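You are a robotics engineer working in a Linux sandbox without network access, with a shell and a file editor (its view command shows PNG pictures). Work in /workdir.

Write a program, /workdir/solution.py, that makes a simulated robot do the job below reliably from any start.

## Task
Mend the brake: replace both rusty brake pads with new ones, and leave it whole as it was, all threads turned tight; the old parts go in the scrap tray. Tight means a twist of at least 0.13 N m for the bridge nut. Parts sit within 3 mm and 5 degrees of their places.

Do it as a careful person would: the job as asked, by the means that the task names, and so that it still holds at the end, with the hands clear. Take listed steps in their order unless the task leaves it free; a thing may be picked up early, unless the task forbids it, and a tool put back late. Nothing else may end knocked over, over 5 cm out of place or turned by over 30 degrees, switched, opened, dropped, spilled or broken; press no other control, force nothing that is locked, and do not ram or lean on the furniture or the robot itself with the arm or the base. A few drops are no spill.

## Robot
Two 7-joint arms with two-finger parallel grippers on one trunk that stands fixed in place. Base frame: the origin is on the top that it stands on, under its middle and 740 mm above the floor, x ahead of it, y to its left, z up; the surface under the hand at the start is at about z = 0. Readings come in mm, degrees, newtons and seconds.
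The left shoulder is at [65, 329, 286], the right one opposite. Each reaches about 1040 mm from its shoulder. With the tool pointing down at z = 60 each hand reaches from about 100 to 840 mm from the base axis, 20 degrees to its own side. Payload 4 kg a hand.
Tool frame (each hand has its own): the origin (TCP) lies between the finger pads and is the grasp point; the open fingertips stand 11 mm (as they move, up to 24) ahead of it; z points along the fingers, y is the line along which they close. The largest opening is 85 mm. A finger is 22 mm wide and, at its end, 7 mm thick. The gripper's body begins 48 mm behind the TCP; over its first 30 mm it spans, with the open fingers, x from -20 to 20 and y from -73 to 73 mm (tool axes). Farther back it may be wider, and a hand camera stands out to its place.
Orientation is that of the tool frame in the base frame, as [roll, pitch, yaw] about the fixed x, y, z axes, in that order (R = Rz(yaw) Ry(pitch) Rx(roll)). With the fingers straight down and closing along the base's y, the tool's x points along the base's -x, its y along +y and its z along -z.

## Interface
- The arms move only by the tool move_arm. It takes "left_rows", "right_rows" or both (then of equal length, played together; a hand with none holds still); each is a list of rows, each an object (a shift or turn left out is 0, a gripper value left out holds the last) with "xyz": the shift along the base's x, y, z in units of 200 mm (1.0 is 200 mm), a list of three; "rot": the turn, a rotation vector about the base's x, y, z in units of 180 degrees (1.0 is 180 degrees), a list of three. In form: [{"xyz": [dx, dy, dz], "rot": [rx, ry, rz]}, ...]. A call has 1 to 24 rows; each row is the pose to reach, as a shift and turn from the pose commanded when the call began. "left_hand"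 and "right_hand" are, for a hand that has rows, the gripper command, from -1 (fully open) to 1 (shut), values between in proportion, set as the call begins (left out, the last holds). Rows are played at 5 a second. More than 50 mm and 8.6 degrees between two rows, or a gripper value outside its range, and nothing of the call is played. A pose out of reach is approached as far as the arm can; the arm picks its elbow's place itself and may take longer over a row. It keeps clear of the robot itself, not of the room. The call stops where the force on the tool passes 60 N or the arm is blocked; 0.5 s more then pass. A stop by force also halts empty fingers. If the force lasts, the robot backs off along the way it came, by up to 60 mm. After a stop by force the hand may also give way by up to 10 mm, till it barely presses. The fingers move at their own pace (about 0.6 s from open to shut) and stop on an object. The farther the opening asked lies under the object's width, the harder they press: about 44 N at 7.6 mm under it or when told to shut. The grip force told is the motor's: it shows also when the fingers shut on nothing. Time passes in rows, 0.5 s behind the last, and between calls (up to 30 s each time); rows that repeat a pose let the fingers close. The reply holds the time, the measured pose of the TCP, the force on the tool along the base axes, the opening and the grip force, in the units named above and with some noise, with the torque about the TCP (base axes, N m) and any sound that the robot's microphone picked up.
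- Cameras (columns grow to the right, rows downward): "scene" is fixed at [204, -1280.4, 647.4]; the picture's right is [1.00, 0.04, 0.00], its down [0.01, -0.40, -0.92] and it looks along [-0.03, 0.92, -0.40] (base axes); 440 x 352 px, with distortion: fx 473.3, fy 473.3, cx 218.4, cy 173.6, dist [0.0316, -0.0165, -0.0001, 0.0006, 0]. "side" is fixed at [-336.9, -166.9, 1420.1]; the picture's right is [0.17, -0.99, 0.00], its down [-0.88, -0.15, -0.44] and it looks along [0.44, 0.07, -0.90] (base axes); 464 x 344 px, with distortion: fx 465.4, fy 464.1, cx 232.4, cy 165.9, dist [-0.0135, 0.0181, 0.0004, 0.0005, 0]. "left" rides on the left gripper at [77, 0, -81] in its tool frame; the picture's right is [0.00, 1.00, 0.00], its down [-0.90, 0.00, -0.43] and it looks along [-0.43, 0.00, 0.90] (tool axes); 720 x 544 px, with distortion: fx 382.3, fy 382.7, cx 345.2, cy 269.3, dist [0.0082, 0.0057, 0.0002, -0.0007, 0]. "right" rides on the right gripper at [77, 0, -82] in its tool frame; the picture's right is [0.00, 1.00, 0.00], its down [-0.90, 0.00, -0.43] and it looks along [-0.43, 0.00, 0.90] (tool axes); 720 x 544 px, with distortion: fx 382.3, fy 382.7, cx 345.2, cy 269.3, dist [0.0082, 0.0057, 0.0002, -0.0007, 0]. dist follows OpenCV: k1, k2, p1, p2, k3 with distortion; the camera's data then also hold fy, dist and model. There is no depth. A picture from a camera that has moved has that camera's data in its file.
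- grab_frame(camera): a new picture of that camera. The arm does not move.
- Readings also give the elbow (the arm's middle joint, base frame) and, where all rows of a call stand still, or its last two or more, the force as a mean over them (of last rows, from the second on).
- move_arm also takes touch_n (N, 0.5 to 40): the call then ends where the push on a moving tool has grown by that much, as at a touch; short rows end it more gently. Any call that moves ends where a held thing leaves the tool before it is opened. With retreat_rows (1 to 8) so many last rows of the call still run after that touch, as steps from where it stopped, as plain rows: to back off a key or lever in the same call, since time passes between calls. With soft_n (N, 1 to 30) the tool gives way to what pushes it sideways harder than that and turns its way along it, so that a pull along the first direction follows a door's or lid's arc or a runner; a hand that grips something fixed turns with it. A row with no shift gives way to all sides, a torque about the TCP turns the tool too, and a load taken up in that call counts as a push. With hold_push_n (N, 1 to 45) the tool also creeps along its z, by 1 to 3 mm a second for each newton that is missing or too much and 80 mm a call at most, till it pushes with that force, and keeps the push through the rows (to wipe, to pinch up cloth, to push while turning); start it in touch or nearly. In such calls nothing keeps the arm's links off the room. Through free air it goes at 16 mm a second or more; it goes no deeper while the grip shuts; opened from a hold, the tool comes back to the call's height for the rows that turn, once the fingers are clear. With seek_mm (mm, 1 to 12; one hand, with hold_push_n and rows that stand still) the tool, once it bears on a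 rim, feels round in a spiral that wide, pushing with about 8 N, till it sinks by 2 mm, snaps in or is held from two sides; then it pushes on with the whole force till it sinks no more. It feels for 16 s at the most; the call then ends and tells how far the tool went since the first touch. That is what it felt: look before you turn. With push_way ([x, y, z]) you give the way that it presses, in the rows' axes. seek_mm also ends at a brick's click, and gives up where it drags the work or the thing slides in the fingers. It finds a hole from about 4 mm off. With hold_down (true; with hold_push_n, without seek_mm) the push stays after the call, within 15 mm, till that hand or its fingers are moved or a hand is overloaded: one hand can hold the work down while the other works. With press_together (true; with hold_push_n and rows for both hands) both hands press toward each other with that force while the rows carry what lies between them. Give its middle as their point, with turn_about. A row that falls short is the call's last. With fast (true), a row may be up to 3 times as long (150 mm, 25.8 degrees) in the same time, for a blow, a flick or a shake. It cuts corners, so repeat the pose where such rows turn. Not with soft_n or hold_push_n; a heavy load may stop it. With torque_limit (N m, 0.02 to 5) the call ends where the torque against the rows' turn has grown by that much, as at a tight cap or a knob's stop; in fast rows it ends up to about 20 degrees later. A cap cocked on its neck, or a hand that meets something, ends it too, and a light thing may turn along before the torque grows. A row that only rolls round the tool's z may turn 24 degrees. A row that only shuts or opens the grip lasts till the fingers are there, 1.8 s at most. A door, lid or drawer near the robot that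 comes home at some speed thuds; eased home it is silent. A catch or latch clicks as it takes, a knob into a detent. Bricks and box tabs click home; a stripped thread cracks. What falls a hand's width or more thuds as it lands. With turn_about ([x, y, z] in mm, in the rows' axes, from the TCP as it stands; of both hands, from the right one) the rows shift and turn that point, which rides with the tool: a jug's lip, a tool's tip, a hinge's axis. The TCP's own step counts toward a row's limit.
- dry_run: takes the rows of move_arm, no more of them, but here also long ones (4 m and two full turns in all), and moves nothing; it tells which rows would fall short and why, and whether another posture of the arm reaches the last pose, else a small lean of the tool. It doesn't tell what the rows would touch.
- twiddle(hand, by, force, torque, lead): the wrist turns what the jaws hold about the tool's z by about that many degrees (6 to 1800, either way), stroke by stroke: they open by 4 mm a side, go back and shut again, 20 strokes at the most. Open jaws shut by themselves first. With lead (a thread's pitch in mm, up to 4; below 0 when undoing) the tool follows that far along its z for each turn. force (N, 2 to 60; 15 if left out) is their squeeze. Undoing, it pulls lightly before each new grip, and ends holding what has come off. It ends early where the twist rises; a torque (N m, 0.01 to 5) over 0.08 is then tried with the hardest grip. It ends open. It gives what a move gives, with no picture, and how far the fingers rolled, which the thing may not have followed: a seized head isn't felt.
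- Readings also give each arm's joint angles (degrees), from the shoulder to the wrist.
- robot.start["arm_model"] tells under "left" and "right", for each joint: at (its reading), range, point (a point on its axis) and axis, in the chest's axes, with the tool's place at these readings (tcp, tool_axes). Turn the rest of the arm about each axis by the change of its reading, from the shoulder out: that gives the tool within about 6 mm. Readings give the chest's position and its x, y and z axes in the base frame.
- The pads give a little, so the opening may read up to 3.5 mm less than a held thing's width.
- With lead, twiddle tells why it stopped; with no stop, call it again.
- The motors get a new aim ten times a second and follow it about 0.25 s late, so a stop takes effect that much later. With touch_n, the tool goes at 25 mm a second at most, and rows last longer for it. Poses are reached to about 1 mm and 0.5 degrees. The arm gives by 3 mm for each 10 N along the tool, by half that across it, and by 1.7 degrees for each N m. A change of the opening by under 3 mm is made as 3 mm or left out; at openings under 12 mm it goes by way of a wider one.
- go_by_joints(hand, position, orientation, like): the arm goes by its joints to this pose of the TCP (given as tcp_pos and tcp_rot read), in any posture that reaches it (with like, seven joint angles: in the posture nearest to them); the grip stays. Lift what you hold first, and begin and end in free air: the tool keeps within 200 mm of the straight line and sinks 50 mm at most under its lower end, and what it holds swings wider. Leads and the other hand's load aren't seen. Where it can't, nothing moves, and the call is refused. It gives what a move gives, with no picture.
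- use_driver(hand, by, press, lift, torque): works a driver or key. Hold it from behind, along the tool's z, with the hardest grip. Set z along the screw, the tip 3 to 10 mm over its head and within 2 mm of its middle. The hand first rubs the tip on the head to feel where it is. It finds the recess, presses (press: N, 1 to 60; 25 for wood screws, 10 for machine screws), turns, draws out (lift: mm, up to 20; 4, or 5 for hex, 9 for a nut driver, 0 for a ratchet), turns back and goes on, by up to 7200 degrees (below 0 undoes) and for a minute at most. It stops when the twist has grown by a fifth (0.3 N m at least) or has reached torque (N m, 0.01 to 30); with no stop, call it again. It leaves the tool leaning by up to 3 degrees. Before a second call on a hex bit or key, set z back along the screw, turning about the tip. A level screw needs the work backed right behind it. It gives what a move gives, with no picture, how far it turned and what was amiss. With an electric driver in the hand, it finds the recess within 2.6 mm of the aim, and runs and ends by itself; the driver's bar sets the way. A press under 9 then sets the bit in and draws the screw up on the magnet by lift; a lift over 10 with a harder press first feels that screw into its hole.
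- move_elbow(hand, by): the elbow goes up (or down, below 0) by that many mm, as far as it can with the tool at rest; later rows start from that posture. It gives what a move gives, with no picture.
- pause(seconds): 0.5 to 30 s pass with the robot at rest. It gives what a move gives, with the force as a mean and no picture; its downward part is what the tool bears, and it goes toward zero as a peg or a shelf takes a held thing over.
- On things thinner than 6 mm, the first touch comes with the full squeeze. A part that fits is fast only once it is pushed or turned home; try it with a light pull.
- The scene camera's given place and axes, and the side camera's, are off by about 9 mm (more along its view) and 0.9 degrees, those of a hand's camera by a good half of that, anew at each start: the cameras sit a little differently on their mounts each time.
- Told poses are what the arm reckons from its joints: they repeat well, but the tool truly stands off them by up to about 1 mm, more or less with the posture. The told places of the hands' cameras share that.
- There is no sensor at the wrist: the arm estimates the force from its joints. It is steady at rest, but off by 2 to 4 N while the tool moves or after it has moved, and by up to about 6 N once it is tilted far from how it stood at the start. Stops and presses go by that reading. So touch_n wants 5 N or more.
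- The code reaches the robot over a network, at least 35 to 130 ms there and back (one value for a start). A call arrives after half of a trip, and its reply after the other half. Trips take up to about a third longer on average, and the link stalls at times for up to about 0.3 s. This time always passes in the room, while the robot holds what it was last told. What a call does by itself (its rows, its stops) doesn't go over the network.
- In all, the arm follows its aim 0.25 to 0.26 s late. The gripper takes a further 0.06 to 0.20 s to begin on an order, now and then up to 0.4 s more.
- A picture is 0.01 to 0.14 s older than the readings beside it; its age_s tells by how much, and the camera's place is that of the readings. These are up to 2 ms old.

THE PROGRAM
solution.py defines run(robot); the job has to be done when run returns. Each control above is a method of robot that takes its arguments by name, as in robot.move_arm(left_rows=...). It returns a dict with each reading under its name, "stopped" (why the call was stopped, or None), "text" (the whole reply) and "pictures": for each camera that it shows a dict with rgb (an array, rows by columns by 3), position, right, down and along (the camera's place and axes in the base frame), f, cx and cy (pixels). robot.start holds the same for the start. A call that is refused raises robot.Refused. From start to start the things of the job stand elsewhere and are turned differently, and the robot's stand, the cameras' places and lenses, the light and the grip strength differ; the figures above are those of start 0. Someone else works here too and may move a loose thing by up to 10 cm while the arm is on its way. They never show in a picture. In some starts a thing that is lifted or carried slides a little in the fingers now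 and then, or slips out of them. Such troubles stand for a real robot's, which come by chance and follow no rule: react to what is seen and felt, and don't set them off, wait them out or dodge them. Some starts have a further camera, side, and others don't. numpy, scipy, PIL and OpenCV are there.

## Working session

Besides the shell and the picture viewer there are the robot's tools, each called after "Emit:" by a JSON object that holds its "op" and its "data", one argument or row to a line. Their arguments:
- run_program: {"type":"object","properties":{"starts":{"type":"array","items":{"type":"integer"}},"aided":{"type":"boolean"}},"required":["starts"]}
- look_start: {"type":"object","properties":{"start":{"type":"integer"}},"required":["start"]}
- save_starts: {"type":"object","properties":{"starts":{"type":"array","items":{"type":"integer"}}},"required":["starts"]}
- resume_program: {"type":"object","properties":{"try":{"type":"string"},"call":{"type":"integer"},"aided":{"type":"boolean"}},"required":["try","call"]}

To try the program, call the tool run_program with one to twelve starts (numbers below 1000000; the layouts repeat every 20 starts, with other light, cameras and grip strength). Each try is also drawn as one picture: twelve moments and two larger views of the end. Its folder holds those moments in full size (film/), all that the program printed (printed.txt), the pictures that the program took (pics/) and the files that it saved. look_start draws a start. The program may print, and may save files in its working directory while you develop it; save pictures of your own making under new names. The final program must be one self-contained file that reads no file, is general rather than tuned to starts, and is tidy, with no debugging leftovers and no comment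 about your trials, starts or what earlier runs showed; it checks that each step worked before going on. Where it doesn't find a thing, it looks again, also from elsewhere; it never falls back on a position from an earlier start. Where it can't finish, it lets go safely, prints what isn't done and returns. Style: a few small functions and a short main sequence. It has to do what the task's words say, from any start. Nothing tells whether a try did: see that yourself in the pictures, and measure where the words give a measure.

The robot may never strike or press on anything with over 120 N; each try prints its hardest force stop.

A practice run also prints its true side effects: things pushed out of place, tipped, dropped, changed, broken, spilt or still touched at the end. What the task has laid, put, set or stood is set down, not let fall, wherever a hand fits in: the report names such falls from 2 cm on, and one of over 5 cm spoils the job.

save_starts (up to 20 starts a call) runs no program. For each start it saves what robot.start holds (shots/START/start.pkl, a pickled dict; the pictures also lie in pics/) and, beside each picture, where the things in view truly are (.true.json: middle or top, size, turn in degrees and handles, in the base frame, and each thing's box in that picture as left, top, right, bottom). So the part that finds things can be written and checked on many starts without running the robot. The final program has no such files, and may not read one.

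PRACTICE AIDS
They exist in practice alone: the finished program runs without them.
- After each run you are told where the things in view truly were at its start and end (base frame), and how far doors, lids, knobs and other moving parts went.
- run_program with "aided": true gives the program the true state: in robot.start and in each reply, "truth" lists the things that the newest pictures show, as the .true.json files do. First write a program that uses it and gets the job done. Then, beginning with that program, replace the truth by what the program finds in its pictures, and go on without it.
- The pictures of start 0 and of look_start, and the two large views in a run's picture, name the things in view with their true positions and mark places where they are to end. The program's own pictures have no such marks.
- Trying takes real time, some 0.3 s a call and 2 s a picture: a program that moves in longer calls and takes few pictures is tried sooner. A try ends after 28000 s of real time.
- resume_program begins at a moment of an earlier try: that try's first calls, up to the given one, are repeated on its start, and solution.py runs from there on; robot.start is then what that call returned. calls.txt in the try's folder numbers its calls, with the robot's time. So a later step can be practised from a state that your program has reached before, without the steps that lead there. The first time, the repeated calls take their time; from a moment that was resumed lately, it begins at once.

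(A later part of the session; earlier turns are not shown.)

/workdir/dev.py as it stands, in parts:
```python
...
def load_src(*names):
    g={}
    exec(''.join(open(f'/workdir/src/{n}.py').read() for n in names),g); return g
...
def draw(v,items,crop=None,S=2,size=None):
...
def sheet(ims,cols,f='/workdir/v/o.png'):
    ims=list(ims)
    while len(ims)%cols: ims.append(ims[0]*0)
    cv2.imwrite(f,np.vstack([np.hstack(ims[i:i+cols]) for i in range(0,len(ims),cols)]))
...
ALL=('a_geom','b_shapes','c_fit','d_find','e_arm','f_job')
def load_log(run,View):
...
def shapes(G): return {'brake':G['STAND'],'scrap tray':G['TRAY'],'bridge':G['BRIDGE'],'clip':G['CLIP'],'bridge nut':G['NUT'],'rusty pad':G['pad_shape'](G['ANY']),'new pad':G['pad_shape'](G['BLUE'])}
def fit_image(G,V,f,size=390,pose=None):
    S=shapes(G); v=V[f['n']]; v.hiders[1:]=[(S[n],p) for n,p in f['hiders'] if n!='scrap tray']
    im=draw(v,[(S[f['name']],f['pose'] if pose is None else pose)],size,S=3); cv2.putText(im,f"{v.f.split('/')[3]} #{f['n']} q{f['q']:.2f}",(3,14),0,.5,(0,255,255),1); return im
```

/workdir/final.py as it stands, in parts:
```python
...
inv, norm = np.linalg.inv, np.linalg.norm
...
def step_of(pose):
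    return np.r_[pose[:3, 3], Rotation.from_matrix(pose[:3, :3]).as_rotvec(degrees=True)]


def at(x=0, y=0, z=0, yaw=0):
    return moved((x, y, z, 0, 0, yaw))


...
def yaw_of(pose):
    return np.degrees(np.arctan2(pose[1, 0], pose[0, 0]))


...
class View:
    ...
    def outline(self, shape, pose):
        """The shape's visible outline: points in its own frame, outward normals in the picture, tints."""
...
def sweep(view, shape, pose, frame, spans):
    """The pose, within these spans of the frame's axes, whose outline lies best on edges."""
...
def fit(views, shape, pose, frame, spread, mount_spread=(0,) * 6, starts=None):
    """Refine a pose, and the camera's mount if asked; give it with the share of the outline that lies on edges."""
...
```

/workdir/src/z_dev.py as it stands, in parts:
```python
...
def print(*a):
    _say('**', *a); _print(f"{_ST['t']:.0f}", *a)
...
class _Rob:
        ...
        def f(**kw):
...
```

```bash
cd /workdir && cat src/d_find.py src/e_arm.py
```

```text
# ---------------------------------------------------------------- finding things by their colour

def colour_mask(view, tint):
    """Which pixels have this tint; for any other than red, blue and yellow: which aren't the table's green."""
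    r, g, b = np.moveaxis(cv2.GaussianBlur(view.rgb, (0, 0), 1) + 2, -1, 0)
    if tint == RED:
        return (g < .68 * r) & (np.abs(g - b) < .13 * r) & (r > 45)
    if tint == BLUE:
        return (r < .62 * b) & (g < .8 * b) & (b > 35)
    if tint == YELLOW:
        return (b < .47 * g) & (g > .6 * r) & (g > 45)
    chroma = np.dstack([r / g, b / g])
    greenish = (chroma[..., 0] < .96) & (chroma[..., 1] < .98) & (g > 50)
    table = np.median(chroma[greenish], 0) if greenish.sum() > 500 else np.array([.86, .85])
    off = chroma - table
    return (off @ (.7, .3) > .075) | (np.abs(off @ (.3, -.7)) > .15) | (g < 25)


def paint(canvas, polygons, value):
    for pixels in polygons:
        cv2.fillConvexPoly(canvas, cv2.convexHull((pixels * 16).astype(np.int32)), value, shift=4)
    return canvas


def stencil(view, solids, pose, scale):
    """Weights that reward colour on the solids and punish it round them, and their corner in the scaled picture."""
    hulls = [view.project(place(pose, s.points)) * scale for s in solids]
    corner = np.floor(np.vstack(hulls).min(0)) - 6
    size = (np.vstack(hulls).max(0) - corner + 7).astype(int).clip(13, 200)
    inside = paint(np.zeros(size[::-1], np.float32), [hull - corner for hull in hulls], 1)
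    rim = cv2.dilate(inside, np.ones((9, 9))) - cv2.dilate(inside, np.ones((3, 3)))
    return inside / max(inside.sum(), 1) - rim / max(rim.sum(), 1), corner.astype(int)


def guesses(view, solids, rests):
    """Rough poses of the solids with their scores, one for each patch of their colour and way to rest."""
    mask = colour_mask(view, solids[0].tint).astype(np.float32)
    paint(mask, [view.project(place(pose, s.points)) for shape, pose in view.hiders for s in shape], .5)
    patches = cv2.morphologyEx((mask == 1).astype(np.uint8), cv2.MORPH_CLOSE, np.ones((3, 3)))
    _, _, stats, centres = cv2.connectedComponentsWithStats(patches)
    points = np.vstack([s.points for s in solids])
    middle, size = (points.min(0) + points.max(0)) / 2, np.ptp(points, axis=0).max()
    found = []
    for turns in rests:
        level = place(turns[0], middle)[2]
        for stat, spot in zip(stats[1:], view.on_level(centres, level)[1:]):
            span = size * view.focus[0] / norm(spot - view.camera[:3, 3])
            if not .3 < stat[2:4].max() / span < 3 or stat[4] < max(20, span ** 2 / 50):
                continue
            scale = min(1, 60 / span)
            small = cv2.resize(mask, None, fx=scale, fy=scale, interpolation=cv2.INTER_AREA)
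            small, reach, tried = np.pad(small, 300, constant_values=.5), int(span * scale * .6), []
            for turn in turns:
                pose = at(*(spot - place(turn, middle))[:2]) @ turn
                weights, corner = stencil(view, solids, pose, scale)
                (left, top), (rows, cols) = (corner + 300 - reach).clip(0, np.array(small.shape[::-1]) - 300), weights.shape
                area = small[top:top + rows + 2 * reach, left:left + cols + 2 * reach]
                _, score, _, offset = cv2.minMaxLoc(cv2.matchTemplate(area, weights, cv2.TM_CCORR))
                pixel = view.project([spot]) + (np.array(offset) - reach) / scale
                tried.append((score, at(*(view.on_level(pixel, level)[0] - spot)[:2]) @ pose))
            found.append(max(tried, key=lambda t: t[0]))
    return sorted(found, key=lambda t: -t[0])


# ---------------------------------------------------------------- moving an arm

PITCH, STROKE = 1.25, 240


class Arm:
    def __init__(self, robot, side, readings):
        self.robot, self.side, self.readings = robot, side, readings
        self.sign = 1 if side == 'left' else -1
        self.shoulder = np.add(readings['arm_model'][side]['point'][1], readings['chest position'])
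        picture, camera = readings['pictures'][side], np.eye(4)
        camera[:3] = np.column_stack([picture[key] for key in ('right', 'down', 'along', 'position')])
        self.mount = inv(self.pose) @ moved(step_of(camera))
        self.calibrated, self.resting, self.load = False, False, None

    def read(self, name):
        return np.array(self.readings[f'{self.side}_{name}'], float)

    @property
    def pose(self):
        return moved(np.r_[self.read('tcp_pos'), Rotation.from_euler('xyz', self.read('tcp_rot'), True).as_rotvec(True)])

    @property
    def opening(self):
        return float(self.read('gripper_width'))

    def look(self):
        return View(self.robot.grab_frame(camera=self.side)['pictures'][self.side], self)

    def bearing(self, pose):
        x, y = place(pose, (0, 0, -309))[:2] - self.shoulder[:2]
        return np.degrees(np.arctan2(y, x))

    def twist(self, pose):
        """How far the wrist is rolled from the middle of its range in this pose."""
        return wrap(heading_of(pose) - self.bearing(pose))

    def strain(self, pose):
        """How awkward a pose is for this arm; infinite where it is out of reach."""
        wrist, twist = place(pose, (0, 0, -309)) - self.shoulder, abs(self.twist(pose))
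        if not 245 < norm(wrist) < 728 or norm(wrist[:2]) < 150:
            return np.inf
        return max(0, norm(wrist) - 690) + max(0, 270 - norm(wrist[:2])) + max(twist / 20, twist - 115)

    def path(self, goals, stride=48, swing=8.2):
        """Poses along straight lines through the goals, turning the way that the wrist has room for."""
        start, poses = self.pose, []
        rolled = -self.sign * self.read('joint angles')[6]
        twist = rolled + wrap(self.twist(start) - rolled)
        for goal in goals:
            turn = wrap(heading_of(goal) - heading_of(start))
            twist += turn - wrap(self.bearing(goal) - self.bearing(start))
            if abs(twist) > 185 and norm(goal[:3] - start[:3]) > 1 and (abs(turn) > 12 or apart(goal, start) > 60):
                turn, twist = turn - 360 * np.sign(twist), twist - 360 * np.sign(twist)
            shift, lean = goal[:3, 3] - start[:3, 3], step_of(at(yaw=-turn) @ goal @ inv(start))[3:]
            count = int(max(norm(shift) / stride, np.hypot(turn, norm(lean)) / swing)) + 1
            for share in np.arange(1, count + 1) / count:
                poses.append(at(yaw=turn * share) @ moved(np.r_[0, 0, 0, lean * share]) @ start)
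                poses[-1][:3, 3] = start[:3, 3] + shift * share
            start = goal
        return poses

    def steps_to(self, poses):
        here = self.pose
        return [np.r_[pose[:3, 3] - here[:3, 3], step_of(pose @ inv(here))[3:]] for pose in poses]

    def rows(self, steps):
        return {f'{self.side}_rows': [{'xyz': (s[:3] / 200).tolist(), 'rot': (s[3:] / 180).tolist()} for s in steps]}

    def play(self, steps, opening=None, **limits):
        """Play one call. Tells whether it was stopped; raises if the load is lost."""
        if opening is not None:
            limits[f'{self.side}_hand'] = float(np.clip(1 - 2 * opening / 85, -1, 1))
        self.readings.update(self.robot.move_arm(**self.rows(steps), **limits))
        stopped = self.readings['stopped']
        if self.load and (self.opening < self.load.width / 2 or 'left the tool' in (stopped or '')):
            part, self.load = self.load, None
            part.put(part.pose)
            part.lost = True
            raise Trouble(f'the {part.name} slipped out of the fingers')
        return bool(stopped)

    def reaches(self, goals):
        rows = self.rows(self.steps_to(self.path(goals, 400, 60)))
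        try:
            return 'every row is in reach' in self.robot.dry_run(**rows)['text']
        except self.robot.Refused:
            return False

    def go(self, *goals, opening=None):
        poses = self.path(goals)
        while poses:
            now, poses = poses[:21], poses[21:]
            stopped = self.play(self.steps_to(now), opening)
            miss = self.steps_to(now[-1:])[0]
            if stopped or norm(miss[:3]) > 4 or norm(miss[3:]) > 3:
                raise Trouble(f'the {self.side} arm did not get to {now[-1][:3, 3].round()}')

    def route(self, start, goal, hang):
        """Up, across over everything on the table, and down."""
        if apart(start, goal) < 15 and abs(wrap(heading_of(start) - heading_of(goal))) < 15:
            return [goal]
        height = 205 + hang
        return [above(pose, height - pose[2, 3]) for pose in (start, goal) if pose[2, 3] < height - 2] + [goal]

    def travel(self, goal, opening=None):
        hang = self.pose[2, 3] - self.load.pose[2, 3] if self.load else 25
        self.go(*self.route(self.pose, goal, hang), opening=opening)

    def shift(self, rise=0., turn=0., stride=45, wait=0, hold=0, **options):
        """Move along and about the vertical, standing still for some rows before or after."""
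        count = int(max(abs(rise) / stride, abs(turn) / 23.5)) + 1
        shares = [0] * wait + list(np.arange(1, count + 1) / count) + [1] * hold
        return self.play([share * np.array([0, 0, rise, 0, 0, turn]) for share in shares], **options)

    def feel_to(self, height, force, stride=4):
        """Move up or down to this height of the TCP, or till something stops it twice. Gives the way left."""
        for _ in range(5):
            before = self.pose[2, 3]
            stopped = self.shift(height - before, stride=max(stride, abs(height - before) / 23), touch_n=force)
            if not stopped or abs(self.pose[2, 3] - before) < 1:
                break
        return abs(height - self.pose[2, 3])

    def grip(self, opening):
        self.shift(opening=opening)
        return self.opening

    def torque(self, count):
        """The mean torque about the vertical over some readings."""
        values = []
        for _ in range(count):
            self.readings.update(self.robot.pause(seconds=.5))
            values.append(self.read('wrist_torque')[2])
        return np.mean(values)

    def rise(self, height):
        if self.pose[2, 3] < height - 2:
            self.go(above(self.pose, height - self.pose[2, 3]))

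    def fold(self, resting):
        """Swing the hand over its own shoulder, out of the other arm's way or back to the table."""
        way = [tool(x, self.sign * y, 460, self.sign * 40) for x, y in ((290, 220), (130, 400), (-150, 640))]
        if resting and not self.resting:
            self.rise(400)
            self.go(at(*way[0][:3, 3] - self.pose[:3, 3]) @ self.pose, *way)
        elif self.resting and not resting:
            self.go(*way[1::-1])
        self.resting = resting
```

```bash
cd /workdir && cat src/f_job.py src/z_dev.py; cat dev.py showfit.py build.sh
```

```text
# ---------------------------------------------------------------- the bench: seeing and handling its parts

LEVEL = (3, 3, .5, 0, 0, 4)
GOOD = .45


class Bench:
    def __init__(self, robot):
        readings = dict(robot.start)
        self.arms = [Arm(robot, side, readings) for side in ('left', 'right')]
        self.stand, self.tray = Part('brake', STAND, 1, 360), Part('scrap tray', TRAY, 1, 180)
        self.nuts = [make_nut(), make_nut()]
        self.bridge = Part('bridge', BRIDGE, 1, 180, [grip(-27, 0, 2, 0), grip(27, 0, 2, 180)], 22, 34)
        self.clip = Part('clip', CLIP, 3, 180, [grip(-74, 0, 1.3, 0), grip(74, 0, 1.3, 180)], 20, 34)
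        self.old_pads = [make_pad('rusty pad', ANY, 3, 0) for _ in range(2)]
        self.new_pads = [make_pad('new pad', BLUE, 2, 8) for _ in range(2)]
        self.parts = [self.stand, self.tray, self.bridge, self.clip, *self.nuts, *self.old_pads, *self.new_pads]

    # ------------------------------------------------------------ seeing

    def hide(self, view, part):
        """Tell a view what else is known to be there, besides this part."""
        view.hiders[1:] = [(p.shape, p.pose) for p in self.parts
                           if p is not part and p is not self.tray and p.offset is not None and not p.lost]

    def match(self, view, part, pose, spans=(5, 5, 0, 0, 0, 4), spread=LEVEL, frame=None):
        """Fit a part near a pose; gives the pose and how well it fits."""
        self.hide(view, part)
        frame = at(*pose[:3, 3], yaw_of(pose)) if frame is None else frame
        return fit([view], part.shape, sweep(view, part.shape, pose, frame, spans), frame, spread)

    def track(self, view, part):
        """Update the pose of a part from a view, if it still lies about where it did."""
        if part.holder is self.stand and not self.track(view, self.stand):
            return False
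        if part.period == 60:
            slack = .01 if part.holder else 4
            pose, quality = max((self.match(view, part, part.pose @ at(yaw=yaw), (slack, slack, 0, 0, 0, 10),
                                            (slack, slack, .4, 0, 0, 20)) for yaw in (0, -20, 20)), key=lambda m: m[1])
        else:
            pose, quality = self.match(view, part, part.pose)
        part.lost = quality < GOOD
        if not part.lost:
            part.put(pose, part.holder)
        return not part.lost

    def search(self, view, part):
        """Look for a part all over a view. Gives the likeliest pose and a score, over 1 for a sure find."""
        self.hide(view, part)
        view.hiders[1:] = view.hiders[1:] if part is not self.stand else []
        rests = [[at(z=part.floor, yaw=yaw) for yaw in range(0, part.period, 10)]]
        found = [(0, None)]
        for score, guess in guesses(view, part.coloured, rests)[:4]:
            if score > (.55 if part.shape[0].tint in (ANY, DARK) else .2):
                middle = part.coloured[0].points.mean(0)
                for pose in (guess, guess @ at(*2 * middle[:2], 0, 180))[:1 + (part.period == 360)]:
                    spread = (3, 3, .5 if self.arm.calibrated else 5, 0, 0, 5)
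                    pose, quality = self.match(view, part, pose, (5, 5, 0, 0, 0, 8), spread)
                    found.append((quality + score, pose))
        return max(found, key=lambda f: f[0])

    def look_down(self, point, height, heading=None):
        """A view from over a point of the table, or from as near to it as the arm gets with ease."""
        arm = self.arm
        out = point[:2] - arm.shoulder[:2]
        x, y = arm.shoulder[:2] + out * np.clip(norm(out), 270, 650 - max(0, height - 200) / 2) / norm(out)
        if heading is None:
            heading = min((yaw_of(self.stand.pose) + h for h in (0, 180)), key=lambda h: abs(arm.twist(tool(x, y, height, h))))
        arm.travel(tool(x, y, height, heading), None if arm.load else 85)
        return arm.look()

    def locate(self, part):
        """Find a part: where it was last, else from higher up, else from other places over the table."""
        centre = self.stand.pose
        places = [(place(centre, (x, y, 0)), 400) for x, y in ((170, 0), (-170, 80), (0, 0), (250, -60), (-250, 200))]
        if part is self.tray:
            places.insert(0, places.pop(1))
        if part.offset is not None:
            places = [(part.pose[:3, 3], 280), (part.pose[:3, 3], 400)] + places
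        for point, height in places:
            view = self.look_down(point, height)
            if part.offset is not None and self.track(view, part):
                return
            score, pose = self.search(view, part)
            if score > .6:
                score, pose = self.search(self.look_down(pose[:3, 3], 240), part)
            if score > 1:
                part.put(pose)
                part.lost = False
                return
        raise Trouble(f'the {part.name} is nowhere to be seen')

    def find_brake(self):
        arm = self.arm
        arm.rise(400)
        arm.go(at(*(np.array([290, 60, 450]) - arm.pose[:3, 3])) @ arm.pose)
        for x, y, heading in ((290, 20, 0), (260, 0, -90), (250, -150, -45), (280, 180, -45)):
            arm.travel(tool(x, y, 450, heading), 85)
            score, pose = self.search(arm.look(), self.stand)
            if score > .85:
                self.stand.put(pose)
                for part, seat in ((self.clip, CLIP_SEAT), (self.bridge, BRIDGE_SEAT),
                                   *zip(self.nuts, NUT_SEATS), *zip(self.old_pads, PAD_SEATS)):
                    part.put(self.stand.pose @ seat, self.stand)
                return
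        raise Trouble('the brake is nowhere to be seen')

    def calibrate(self):
        """Learn how the hand's camera sits on its mount, from views of the brake all round."""
        arm, stand = self.arm, self.stand
        views, starts = [], []
        spots = [stand.pose @ at(yaw=h) @ tool(-25, 0, 275) for h in range(0, 360, 90)]
        spots = sorted(sorted(spots, key=arm.strain)[:3], key=arm.twist, reverse=arm.twist(arm.pose) > 0)
        for spot in [above(spots[0], 110)] + spots:
            arm.travel(spot, 85)
            view = arm.look()
            view.hiders[1:] = [(p.shape, p.pose) for p in self.parts if p.holder is stand]
            rough = sweep(view, STAND, stand.pose, stand.pose, (16, 16, 0, 0, 0, 0))
            views.append(view)
            starts.append(self.match(view, stand, rough, (4, 4, 0, 0, 0, 2), (5, 5, 6, 1, 1, 2), above(stand.pose, 154))[0])
        flat, told = at(*stand.pose[:2, 3], 0, yaw_of(stand.pose)), arm.mount
        pose, quality = fit(views, STAND, flat, flat, (20, 20, 0, 0, 0, 5), (5, 5, 6, 1, 1, 1), starts)
        if quality < .6:
            arm.mount = told
            raise Trouble(f'the views of the {arm.side} camera do not agree')
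        stand.put(pose)
        arm.calibrated = True

    def use(self, arm):
        """Make this the working arm, the other resting."""
        for other in self.arms:
            if other is not arm:
                other.fold(True)
        arm.fold(False)
        self.arm = arm
        if self.stand.offset is None:
            self.find_brake()
        if not arm.calibrated:
            self.calibrate()

    def free_spots(self, part):
        """Places behind the brake where the part can be set down with room for the hand, the best first."""
        view = self.look_down(place(self.stand.pose, (-120, 150, 0)), 420)
        grid = np.mgrid[-450:150:5, 0:500:5, 0:1].reshape(3, -1).T
        pixels = view.project(place(self.stand.pose, grid))
        cols, rows = np.where(view.shows(pixels)[:, None], pixels, 0).astype(int).T
        taken = ((colour_mask(view, ANY)[rows, cols]) | ~view.shows(pixels)).reshape(120, 100).astype(np.uint8)
        _, labels, stats, _ = cv2.connectedComponentsWithStats(taken)
        low, tall = (5 * cv2.distanceTransform((~mask).astype(np.uint8), cv2.DIST_L2, 5)
                     for mask in (taken > 0, (taken > 0) & (stats[labels, 4] > 200)))
        half = int(part.shape[0].points[:, 0].max() / 5)
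        spots = []
        for i, j in itertools.product(range(20, 90, 2), range(20, 64, 2)):
            along = slice(i - half, i + half + 1)
            room = 3 * min(low[along, j].min(), 50) + min(tall[along, j].min(), 100)
            spots.append((room - .05 * norm(grid[100 * i + j]), self.stand.pose @ at(*grid[100 * i + j])))
        return [pose for _, pose in sorted(spots, key=lambda s: -s[0])[:4]]

    # ------------------------------------------------------------ handling

    def choose(self, part, goals, grips=None):
        """The grip and goal that strain least among those that an arm can carry out; that arm is put to work."""
        def cost(arm, hold, goal):
            lean = np.degrees(np.arccos(min(1, -(part.pose @ hold)[2, 2])))
            return arm.strain(part.pose @ hold) + arm.strain(goal @ hold) + lean + 40 * (arm is not self.arm)

        ranked = [(arm, sorted(((cost(arm, hold, goal), hold, goal) for hold in grips or part.grips for goal in goals),
                               key=lambda option: option[0])) for arm in self.arms]
        for arm, options in sorted(ranked, key=lambda r: r[1][0][0]):
            for _, hold, goal in (option for option in options[:12] if option[0] < np.inf):
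                self.use(arm)
                start, end = part.pose @ hold, goal @ hold
                if arm.reaches(arm.route(arm.pose, start, 25) + arm.route(start, end, hold[2, 3])):
                    return hold, goal
        raise Trouble(f'no arm reaches the {part.name}')

    def take(self, part, hold):
        """Come down on a part, looking again on the way, and shut the fingers on it."""
        arm = self.arm
        for height in (110, 40):
            arm.travel(above(part.pose @ hold, height), part.opening)
            if not self.track(arm.look(), part):
                raise Trouble(f'the {part.name} is not where it was')
        goal = part.pose @ hold
        arm.go(above(goal, 30))
        if arm.feel_to(goal[2, 3], 10, 5) > 2:
            raise Trouble(f'the fingers met something at the {part.name}')
        arm.go(goal)
        if abs(arm.grip(0) - part.width + .2) > 1.2:
            raise Trouble(f'the fingers did not shut squarely on the {part.name}')

    def lift(self, part, height):
        arm = self.arm
        part.put(part.pose, arm)
        arm.load = part
        if arm.feel_to(arm.pose[2, 3] + height, 15, 5) > 3:
            raise Trouble(f'the {part.name} does not come free')

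    def release(self, part, holder=None):
        arm = self.arm
        arm.load = None
        part.put(part.pose, holder)
        arm.grip(part.opening)
        arm.shift(50)

    def set_down(self, part, goal):
        arm = self.arm
        target = goal @ inv(part.offset)
        arm.travel(above(target, 45))
        arm.go(above(target, 10))
        arm.feel_to(target[2, 3] - 6, 5)
        if arm.pose[2, 3] > target[2, 3] + 8:
            raise Trouble(f'something is in the way of the {part.name}')
        self.release(part)
        part.put(goal)

    def aim(self, part, seat, height):
        """Hold a part straight over its seat, going by how both lie in the picture."""
        arm = self.arm
        for gap in (12, 4):
            arm.travel(above(self.stand.pose @ seat @ inv(part.offset), height + gap))
            view = arm.look()
            if not self.track(view, self.stand):
                raise Trouble('the brake is not where it was')
            pose, quality = self.match(view, part, part.pose, (4, 0, 4, 0, 4, 0), (2, .3, 2, .3, 3, .3), arm.pose)
            if quality > GOOD and part.period != 60:
                part.put(pose, arm)
        for _ in range(2):
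            arm.go(above(self.stand.pose @ seat @ inv(part.offset), height + 3))

    def insert(self, part, seat, depth):
        """Lower a held part by this depth into its seat on the brake."""
        arm = self.arm
        for _ in range(3):
            self.aim(part, seat, depth)
            home = (self.stand.pose @ seat @ inv(part.offset))[2, 3]
            arm.feel_to(home - 4, 6)
            if arm.pose[2, 3] > home + 2.5:
                arm.shift(hold=2, hold_push_n=8, seek_mm=3)
                arm.feel_to(home - 4, 6)
            if arm.pose[2, 3] < home + 2.5:
                return
            arm.feel_to(home + depth + 12, 15)
        raise Trouble(f'the {part.name} does not go into its seat')

    def recover(self):
        """After a trouble: let go of what isn't carried, and get clear."""
        arm = self.arm
        if not arm.load:
            arm.grip(max(arm.opening, 14) + 8)
        arm.feel_to(max(arm.pose[2, 3], 280), 20, 10)


# ---------------------------------------------------------------- the nuts

def comes_away(arm):
    """Whether the nut in the fingers follows a light pull."""
    arm.shift(hold=2)
    before = arm.read('force')[2]
    arm.shift(3.5, hold=2)
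    free = before - arm.read('force')[2] < 4.5
    arm.shift(-3.5)
    return free


def regrip(arm, nut, turn):
    arm.shift(turn=turn, wait=4, opening=nut.opening)
    if arm.grip(0) < nut.width - 2:
        raise Trouble('the nut is gone from between the fingers')


def unscrew(arm, nut):
    for turned in range(STROKE, 14 * STROKE, STROKE):
        if arm.shift(PITCH * STROKE / 360, STROKE):
            raise Trouble('the nut does not turn')
        if turned > 2200 and comes_away(arm):
            return
        regrip(arm, nut, -STROKE)
    raise Trouble('the nut does not come off')


def tighten(arm, nut):
    """Turn on in small steps till the wrist feels well over the twist asked for."""
    arm.grip(nut.opening)
    idle = arm.torque(4)
    arm.grip(0)
    for _ in range(8):
        arm.shift(turn=-3)
        if arm.torque(1) - idle > .25 and arm.torque(3) - idle > .3:
            return True
    return False


def screw_on(arm, nut):
    start = heading_of(arm.pose)
    arm.shift(-1)
    for stroke in range(14):
        if arm.shift(-PITCH * STROKE / 360, -STROKE, torque_limit=.3) and tighten(arm, nut):
            if stroke < 7:
                raise Trouble('the nut jams before it is home')
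            return
        if stroke == 1 and comes_away(arm):
            raise Trouble('the nut does not take the thread')
        regrip(arm, nut, 60 * min(5, round((start - heading_of(arm.pose) + 30) % 360 / 60 - .5)))
    raise Trouble('the nut does not come tight')


# ---------------------------------------------------------------- the job

NUT_SEATS = [at(x, 0, 168) for x in STUDS]
PAD_SEATS = [at(0, -12, 111), at(0, 12, 111, 180)]
CLIP_SEAT, BRIDGE_SEAT = at(z=154), at(z=156)


def take_off(bench, part, goals, depth):
    if part.lost:
        bench.locate(part)
    hold, goal = bench.choose(part, goals())
    bench.take(part, hold)
    bench.lift(part, depth + 12)
    bench.set_down(part, goal)


def remove_nut(bench, nut):
    spot = bench.free_spots(nut)[0]
    if nut.lost:
        bench.locate(nut)
    if nut.holder is None:
        return
    arm = bench.arm
    bench.take(nut, min(nut.grips, key=lambda hold: abs(arm.twist(nut.pose @ hold) + STROKE / 2)))
    unscrew(arm, nut)
    hold = min(nut.grips, key=lambda hold: norm(step_of(inv(nut.pose @ hold) @ arm.pose)[3:]))
    nut.put(arm.pose @ inv(hold))
    bench.lift(nut, 15)
    bench.set_down(nut, min(nut.turns(spot), key=lambda goal: abs(arm.twist(goal @ hold) - 30)))


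def park(bench, part):
    take_off(bench, part, lambda: [turn for spot in bench.free_spots(part) for turn in part.turns(spot)], 26)


def scrap(bench, pad):
    def goals():
        bench.locate(bench.tray)
        others = [p.pose for p in bench.old_pads if p is not pad]
        spots = [bench.tray.pose @ at(x, y, 4, yaw) for x in (-35, 35) for y in (-22, 22) for yaw in (0, 180)]
        return [spot for spot in spots if all(apart(spot, other) > 40 for other in others)]

    take_off(bench, pad, goals, 43)


def mount(bench, part, seat, depth):
    if part.offset is None or part.lost:
        bench.locate(part)
    if part.holder is not bench.stand:
        hold, goal = bench.choose(part, part.turns(bench.stand.pose @ seat))
        seat = min(part.turns(seat), key=lambda turn: norm(bench.stand.pose @ turn - goal))
        bench.take(part, hold)
        bench.lift(part, 25)
        bench.insert(part, seat, depth)
        bench.release(part, bench.stand)
        part.put(bench.stand.pose @ seat, bench.stand)
    if not bench.track(bench.arm.look(), part):
        raise Trouble(f'the {part.name} is not in its seat')


def mount_nut(bench, nut, seat):
    if nut.lost:
        bench.locate(nut)
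    arm, stud = bench.arm, bench.stand.pose @ seat
    hold = min(nut.grips, key=lambda hold: abs(arm.twist(nut.pose @ hold) - 30))
    bench.take(nut, hold)
    bench.lift(nut, 25)
    seat = seat @ at(z=7.5, yaw=arm.bearing(stud) + STROKE / 2 - heading_of(stud @ hold))
    bench.insert(nut, seat, 4.5)
    arm.load = None
    nut.put(nut.pose, bench.stand)
    screw_on(arm, nut)
    nut.put(at(*stud[:3, 3], yaw_of(arm.pose @ inv(hold))))
    bench.release(nut, bench.stand)


def attempt(bench, step, *args):
    for tries_left in range(3, -1, -1):
        try:
            return step(bench, *args)
        except Trouble as trouble:
            print(f'{trouble}')
            bench.recover()
            if bench.arm.load:
                part = bench.arm.load
                bench.set_down(part, bench.free_spots(part)[0])
            if not tries_left:
                raise


def run(robot):
    bench = Bench(robot)
    steps = [(Bench.use, bench.arms[0]),
             *[(remove_nut, nut) for nut in bench.nuts], (park, bench.bridge), (park, bench.clip),
             *[(scrap, pad) for pad in bench.old_pads],
             *[(mount, pad, seat, 43) for pad, seat in zip(bench.new_pads, PAD_SEATS)],
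             (Bench.use, bench.arms[0]),
             (mount, bench.clip, CLIP_SEAT, 26), (mount, bench.bridge, BRIDGE_SEAT, 24),
             *[(mount_nut, nut, seat) for nut, seat in zip(bench.nuts, NUT_SEATS)]]
    try:
        for step in steps:
            attempt(bench, *step)
        bench.look_down(bench.stand.pose[:3, 3], 300)
        print('done')
    except Trouble as trouble:
        print('not done:', trouble)


# ======== development logging only
import pickle as _pk, time as _tm, traceback as _tb
_LOG = dict(views=[], fits=[], events=[])
_ST = dict(truth=None, t=0, n=0)
_F = open('trace.txt', 'w')
_print = print
def _say(*a): _print(f"{_ST['t']:.0f} #{_ST['n']}", *a, file=_F, flush=True)
def print(*a):
    _say('**', *a); _print(f"{_ST['t']:.0f}", *a)
_NAMES = {'brake': 'brake stand', 'bridge': 'black caliper bridge', 'clip': 'pad retainer clip', 'rusty pad': 'rusty brake pad', 'new pad': 'new brake pad'}
def _err(part, pose):
    L = [t for t in _ST['truth'] or [] if t['name'] == _NAMES.get(part.name, part.name)]
    if not L: return ''
    pts = np.vstack([s.points for s in part.shape]); c = place(pose, (pts.min(0) + pts.max(0)) / 2)
    t = min(L, key=lambda t: norm(np.array(t['centre']) - c))
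    return f"err {np.round(c - t['centre'], 1)} {wrap(yaw_of(pose) - t['yaw'], part.period):.1f}" + (f" TILT {t['tilt']}" if t['tilt'] else '')
class _Rob:
    def __init__(s, r): s.r = r; s.start = r.start; s.Refused = r.Refused
    def __getattr__(s, k):
        def f(**kw):
            try: r = getattr(s.r, k)(**kw)
            except s.r.Refused as e:
                _say('REFUSED', k, e); raise
            _ST['n'] += 1
            if r.get('truth') is not None: _ST['truth'] = r['truth']
            if 't' in r: _ST['t'] = r['t']
            extra = [l for l in r['text'].split('\n') if not l.startswith(('left_', 'right_', 't:', 'chest', 'left j', 'right j')) and 'as was asked' not in l]
            if k != 'grab_frame' and extra and 'every row' not in extra[0]: _say('  !!', k, ' | '.join(extra)[:260])
            _LOG['events'].append(dict(n=_ST['n'], k=k, kw={a: (b if 'rows' not in a else (len(b), b[-1])) for a, b in kw.items()}, r={a: b for a, b in r.items() if a not in ('pictures', 'truth', 'text')}))
            if k == 'grab_frame': _ST['pic'] = {a: b for a, b in r['pictures'][kw['camera']].items() if a != 'rgb'}
            return r
        return f
def _wrap(cls, name, after):
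    old = getattr(cls, name)
    def new(*a, **k):
        r = old(*a, **k); after(r, *a, **k); return r
    setattr(cls, name, new)
def _look(v, arm):
    v.n = _ST['n']; _LOG['views'].append(dict(n=v.n, side=arm.side, T=arm.pose, w=arm.opening, mount=arm.mount, cam=_ST['pic'], truth=_ST['truth'], t=_ST['t'], tag=_ST.get('step')))
_wrap(Arm, 'look', _look)
def _match(r, b, view, part, pose, *a, **k):
    d = step_of(inv(pose) @ r[0])
    _say(f"  fit {part.name}{' HELD' if b.arm.load is part else ''} z{view.tool[2,3]:.0f} q{r[1]:.2f} d{np.round(d,1)}", _err(part, r[0]))
    _LOG['fits'].append(dict(n=view.n, name=part.name, held=b.arm.load is part, guess=pose, pose=r[0], q=r[1], a=a, k=k, hiders=[(p.name, p.pose) for p in b.parts if p is not part and p.offset is not None and not p.lost]))
_wrap(Bench, 'match', _match)
_wrap(Bench, 'calibrate', lambda r, b: _say('calibrated', b.arm.side, np.round(step_of(b.arm.mount), 2), _err(b.stand, b.stand.pose)))
_wrap(Bench, 'choose', lambda r, b, part, *a, **k: _say('choose', b.arm.side, part.name, np.round(step_of(r[0])), 'twist', round(b.arm.twist(part.pose @ r[0])), round(b.arm.twist(r[1] @ r[0])), 'goal', np.round((inv(b.stand.pose) @ r[1])[:3, 3])))
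_wrap(Bench, 'take', lambda r, b, part, *a: _say('took', part.name, b.arm.opening, b.arm.read('force')))
_wrap(Bench, 'insert', lambda r, b, part, *a: _say('inserted', part.name, round(part.pose[2, 3], 1), b.arm.read('force')))
_wrap(Bench, 'set_down', lambda r, b, part, *a: _say('set', part.name, np.round((inv(b.stand.pose) @ part.pose)[:3, 3])))
_wrap(Arm, 'torque', lambda r, a, n: _say('  torque', n, round(r, 2), round(heading_of(a.pose))))
_attempt, _run = attempt, run
def attempt(bench, step, *args):
    _ST['step'] = step.__name__ + ' ' + getattr(args[0], 'name', '') if args else step.__name__
    _say('=====', _ST['step'], f'cpu {_tm.process_time():.0f}'); return _attempt(bench, step, *args)
def run(robot):
    np.set_printoptions(suppress=True, linewidth=200)
    try: _run(_Rob(robot))
    except Exception: _say(_tb.format_exc()); _print(_tb.format_exc()[-600:])
    finally: _pk.dump(_LOG, open('log.pkl', 'wb'))
import pickle,glob,sys,os,json
import numpy as np,cv2
np.set_printoptions(precision=2,suppress=True,linewidth=200)
def load_src(*names):
    g={}
    exec(''.join(open(f'/workdir/src/{n}.py').read() for n in names),g); return g
class FakeArm: pass
def cam_pose(c):
    T=np.eye(4); T[:3,:3]=np.array([c['right'],c['down'],c['along']]).T; T[:3,3]=c['position']
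    u,_,v=np.linalg.svd(T[:3,:3]); T[:3,:3]=u@v; return T
def load_run(run,View):
    L=pickle.load(open(f'/workdir/runs/{run}/log.pkl','rb'))
    fs=[f for f in sorted(glob.glob(f'/workdir/runs/{run}/pics/*.png')) if '/000_' not in f]
    arms={}; out=[]
    for l,f in zip(L,fs):
        a=arms.get(l['side'])
        if a is None: a=arms[l['side']]=FakeArm(); a.mount=np.linalg.inv(l['T'])@cam_pose(l['cam']); a.told=a.mount.copy()
        a.pose=l['T']; a.opening=l['w']
        pic=dict(l['cam'],rgb=cv2.imread(f)[...,::-1]); v=View(pic,a); v.l=l; v.raw=pic['rgb']; v.f=f; out.append(v)
    return out
def draw(v,items,crop=None,S=2,size=None):
    im=cv2.resize(np.ascontiguousarray(v.raw[...,::-1]),None,fx=S,fy=S,interpolation=cv2.INTER_CUBIC); allp=[]
    for shape,pose in items:
        pts,n,t=v.outline(shape,pose); px=v.project(pts@pose[:3,:3].T+pose[:3,3]); allp.append(px)
        for p in px: cv2.circle(im,tuple(np.round(((p+.5)*S-.5)*16).astype(int)),14,(255,255,0),-1,cv2.LINE_AA,4)
    if crop:
        p=np.vstack(allp); c=(p.min(0)+p.max(0))/2 if len(p) else np.array([360,272]); h=int((np.ptp(p,axis=0).max()/2+15)*S) if len(p) else 200
        im=cv2.resize(cv2.getRectSubPix(im,(2*h,2*h),tuple(map(float,c*S))),(crop,crop),interpolation=cv2.INTER_AREA)
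    return im
def sheet(ims,cols,f='/workdir/v/o.png'):
    ims=list(ims)
    while len(ims)%cols: ims.append(ims[0]*0)
    cv2.imwrite(f,np.vstack([np.hstack(ims[i:i+cols]) for i in range(0,len(ims),cols)]))
def bundle(G,groups,make,d,dspread,reaches=(6,4,3,2,2),mount=True,pspread=(3,3,0,0,0,2),noise=(.4,.4,.4,.06,.06,.06)):
    """groups: list of [pose, views]; make(d)->shape. Fits dims, group poses, mounts, per view noise"""
    from scipy.spatial import cKDTree
    moved,place=G['moved'],G['place']
    d=np.array(d,float); d0=d.copy(); dspread=np.array(dspread,float)
    arms=list({id(v.arm):v.arm for _,vs in groups for v in vs}.values())
    allv=[(gi,v) for gi,(_,vs) in enumerate(groups) for v in vs]
    K=len(d); n=K+6*len(arms)+6*len(groups)+6*len(allv)
    sc=np.r_[dspread,np.tile((5,5,5,1,1,1) if mount else (0,)*6,len(arms)),np.tile(pspread,len(groups)),np.tile(noise,len(allv))]
    x=np.zeros(n); m0=[a.mount.copy() for a in arms]; p0=[g[0].copy() for g in groups]; t0=[v.tool.copy() for _,v in allv]
    for reach in reaches:
        S=make(d); Sd=[make(d+.1*np.eye(K)[k]) for k in range(K)]
        J=[];r=[];w=[]
        for vi,(gi,v) in enumerate(allv):
            P=groups[gi][0]; pts,nr,tg,cl=v.edges(S,P,reach)
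            if len(pts)==0: continue
            f=lambda p,P=P,C=v.camera:((v.project(place(P,p),C)-tg)*nr).sum(1)
            r0=f(pts); j=np.zeros((len(pts),n))
            # derivative of each point by dims: from the segment it lies on
            allp=np.vstack([s.points for s in S if s.tint is not None]); own=np.concatenate([[i]*len(s.points) for i,s in enumerate(S) if s.tint is not None])
            segs=[];off=0
            for s in S:
                if s.tint is None: continue
                lp=cv2.convexHull(v.project(place(P,s.points)).astype(np.float32),returnPoints=False)[:,0]+off; off+=len(s.points); segs+=list(zip(lp,np.roll(lp,-1)))
            segs=np.array(segs); A,Bq=allp[segs[:,0]],allp[segs[:,1]]
            t=(((pts[:,None]-A)*(Bq-A)).sum(2)/(((Bq-A)**2).sum(1)+1e-9)).clip(0,1); e=np.linalg.norm(A+t[...,None]*(Bq-A)-pts[:,None],axis=2); b=e.argmin(1); t=t[np.arange(len(b)),b][:,None]
            for k in range(K):
                if dspread[k]:
                    ap=np.vstack([s.points for s in Sd[k] if s.tint is not None]); j[:,k]=(f(ap[segs[b,0]]*(1-t)+ap[segs[b,1]]*t)-r0)/.1
            ai=[id(a) for a in arms].index(id(v.arm))
            for k in range(6):
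                E=moved(.05*np.eye(6)[k])
                j[:,K+6*ai+k]=(f(pts,C=v.camera@E)-r0)/.05
                j[:,K+6*len(arms)+6*gi+k]=(f(pts,P=P@E)-r0)/.05
                j[:,K+6*len(arms)+6*len(groups)+6*vi+k]=(f(pts,C=v.tool@E@v.arm.mount)-r0)/.05
            J.append(j);r.append(r0);w.append(cl)
        J=np.vstack(J);r=np.concatenate(r);w=np.concatenate(w); fr=np.flatnonzero(sc); J=J[:,fr]; ch=np.zeros(len(fr))
        for width in np.geomspace(reach,reach/4,5):
            W=J.T*w/(1+((r+J@ch)/width)**2)**2
            ch=-np.linalg.solve(W@J+np.diag(sc[fr]**-2.),W@r+x[fr]/sc[fr]**2)
        x[fr]+=ch; d=d0+x[:K]
        for i,a in enumerate(arms): a.mount=m0[i]@moved(x[K+6*i:K+6*i+6])
        o=K+6*len(arms)
        for i,g in enumerate(groups): g[0]=p0[i]@moved(x[o+6*i:o+6*i+6])
        o+=6*len(groups)
        for i,(_,v) in enumerate(allv): v.tool=t0[i]@moved(x[o+6*i:o+6*i+6])
    e=r+J@ch
    print('dims',d,'inl',np.mean(np.abs(e)<1).round(2),'med',np.median(np.abs(e)).round(2))
    for (_,v),t in zip(allv,t0): v.fixed=v.tool; v.tool=t
    return d,x[o:].reshape(-1,6)
def truth(v,name,near=None):
    L=[t for t in v.l['truth'] if t['name']==name]
    if not L: return None
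    t=min(L,key=lambda t:0 if near is None else np.linalg.norm(np.array(t['centre'])-near))
    a=np.radians(t['yaw']); T=np.eye(4); T[:2,:2]=[[np.cos(a),-np.sin(a)],[np.sin(a),np.cos(a)]]; T[:3,3]=[*t['centre'][:2],t['foot_top_z'][0]]; return T
ALL=('a_geom','b_shapes','c_fit','d_find','e_arm','f_job')
def load_log(run,View):
    L=pickle.load(open(f'/workdir/runs/{run}/log.pkl','rb'))
    fs=[f for f in sorted(glob.glob(f'/workdir/runs/{run}/pics/*.png')) if '/000_' not in f]; fs.sort(key=lambda f:int(f.split('/')[-1].split('_')[0]))
    V={}
    class Lazy(dict):
        def __missing__(s,n):
            l,f=V[n]; a=FakeArm(); a.mount=l['mount']; a.pose=l['T']; a.opening=l['w']; a.calibrated=True
            pic=dict(l['cam'],rgb=cv2.imread(f)[...,::-1]); v=View(pic,a); v.l=l; v.raw=pic['rgb']; v.f=f; v.n=n; return v
    for l,f in zip(L['views'],fs): V[l['n']]=(l,f)
    return L,Lazy()
def shapes(G): return {'brake':G['STAND'],'scrap tray':G['TRAY'],'bridge':G['BRIDGE'],'clip':G['CLIP'],'bridge nut':G['NUT'],'rusty pad':G['pad_shape'](G['ANY']),'new pad':G['pad_shape'](G['BLUE'])}
def fit_image(G,V,f,size=390,pose=None):
    S=shapes(G); v=V[f['n']]; v.hiders[1:]=[(S[n],p) for n,p in f['hiders'] if n!='scrap tray']
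    im=draw(v,[(S[f['name']],f['pose'] if pose is None else pose)],size,S=3); cv2.putText(im,f"{v.f.split('/')[3]} #{f['n']} q{f['q']:.2f}",(3,14),0,.5,(0,255,255),1); return im
from dev import *
# showfit.py name cols run:n,n ...
G=load_src(*ALL); ims=[]
for a in sys.argv[3:]:
    run,ns=a.split(':'); L,V=load_log(run,G['View'])
    for f in L['fits']:
        if sys.argv[1] in f['name'] and (ns=='' or str(f['n']) in ns.split(',')): ims.append(fit_image(G,V,f,1560//max(int(sys.argv[2]),3)))
sheet(ims[:24],int(sys.argv[2]))
cd /workdir; cat src/[a-f]_*.py > final.py; if [ "$1" = final ]; then cp final.py solution.py; else cat final.py src/z_dev.py > solution.py; fi; python3 -c "import ast;ast.parse(open('solution.py').read())"; wc -l solution.py
```

```bash
cd /workdir && python3 - <<'E'
from dev import *
G=load_src(*ALL); ims=[]
for run,name,n in (('011_start0','bridge',116),('011_start0','bridge',138),('011_start6','bridge',124),('011_start4','bridge nut',70),('011_start4','bridge nut',68),('011_start0','bridge',120)):
    L,V=load_log(run,G['View'])
    fs=[f for f in L['fits'] if f['n']==n and f['name']==name]
    ims.append(fit_image(G,V,fs[0] if n!=120 else fs[1],520))
sheet(ims,3)
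E
```

```text
(no output)
```

View /workdir/v/o.png

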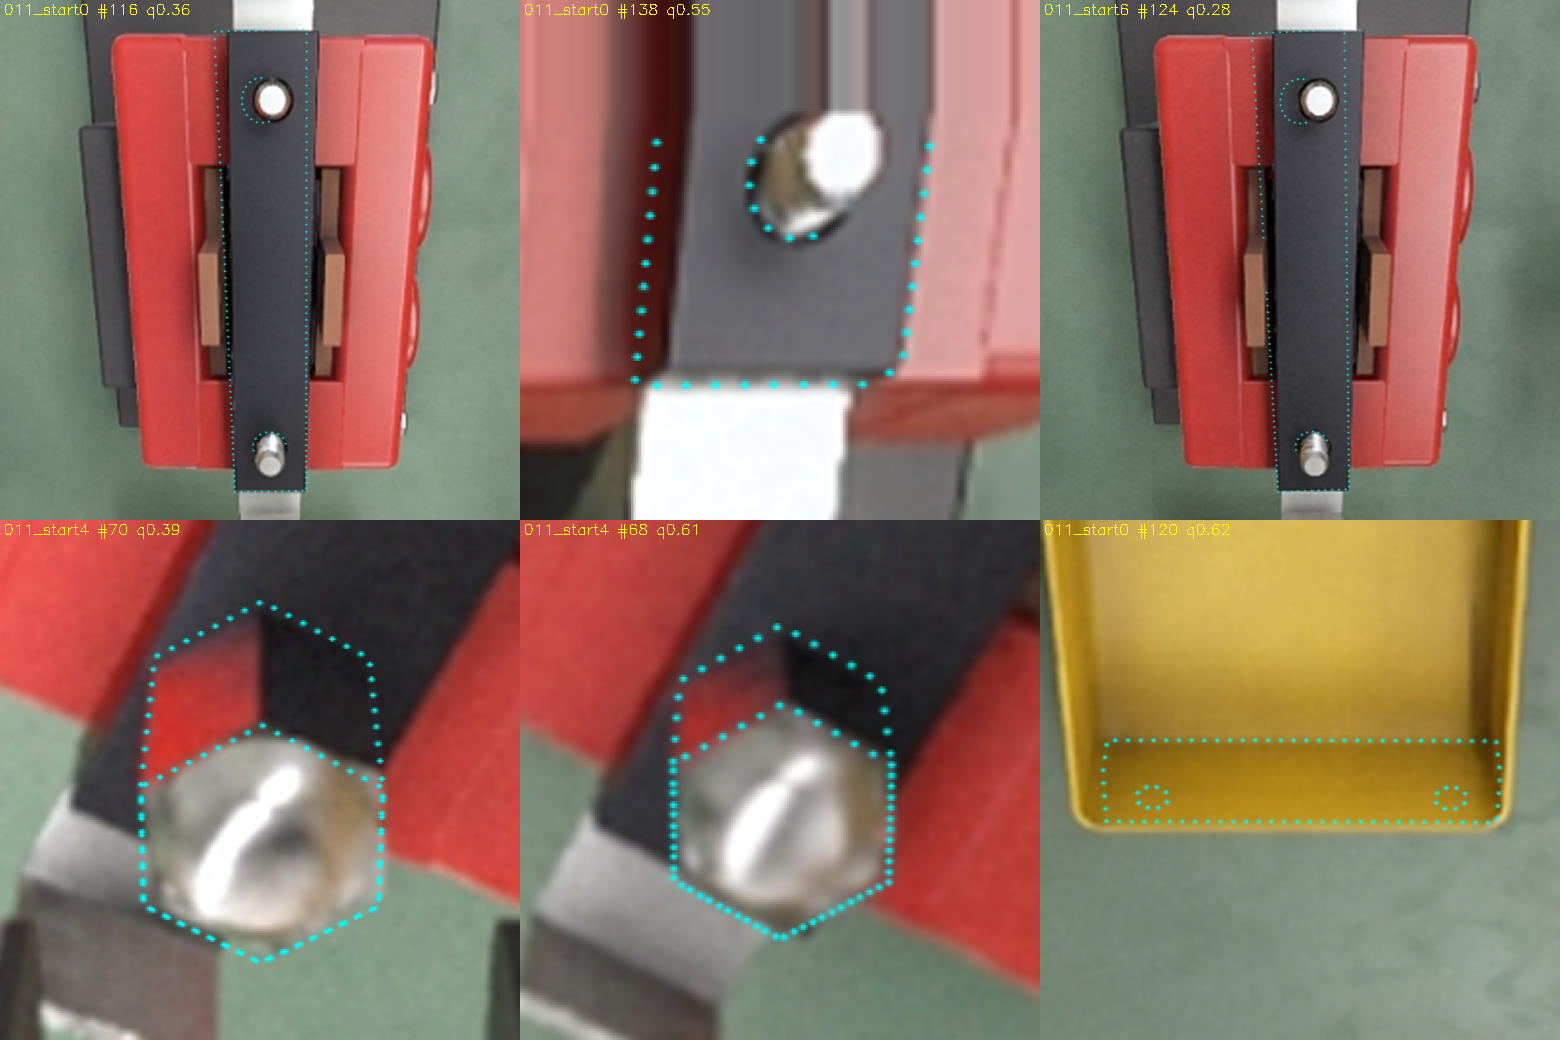

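```bash
cd /workdir && python3 - <<'E'
from dev import *
G=load_src(*ALL); globals().update({k:G[k] for k in ('sweep','fit','at','step_of','inv','yaw_of','place','saturate')})
L,V=load_log('011_start0',G['View']); S=shapes(G)
f=[f for f in L['fits'] if f['n']==116 and f['name']=='bridge'][0]
v=V[116]; v.hiders[1:]=[(S[n],p) for n,p in f['hiders'] if n!='scrap tray']
print([n for n,p in f['hiders']])
p=f['guess']; fr=at(*p[:3,3],yaw_of(p))
sp=sweep(v,S['bridge'],p,fr,(5,5,0,0,0,4)); print(step_of(inv(p)@sp))
for st in (p,sp):
    q=fit([v],S['bridge'],st,fr,(3,3,.5,0,0,4)); print(step_of(inv(p)@q[0]),q[1])
pts,n,t=v.outline(S['bridge'],p); print(len(pts),len(n),len(t))
sheet([draw(v,[(S['bridge'],p)],700,S=3),draw(v,[(S['bridge'],sp)],700,S=3)],2)
E
```

```text
['brake', 'clip', 'bridge nut', 'bridge nut', 'rusty pad', 'rusty pad']
[-0.83  1.67  0.    0.    0.    1.33]
[-0.27 -0.19  0.06  0.    0.   -0.18] 0.4074074074074074
[-0.31  1.41  0.04  0.    0.    1.4 ] 0.359375
170 170 170
```

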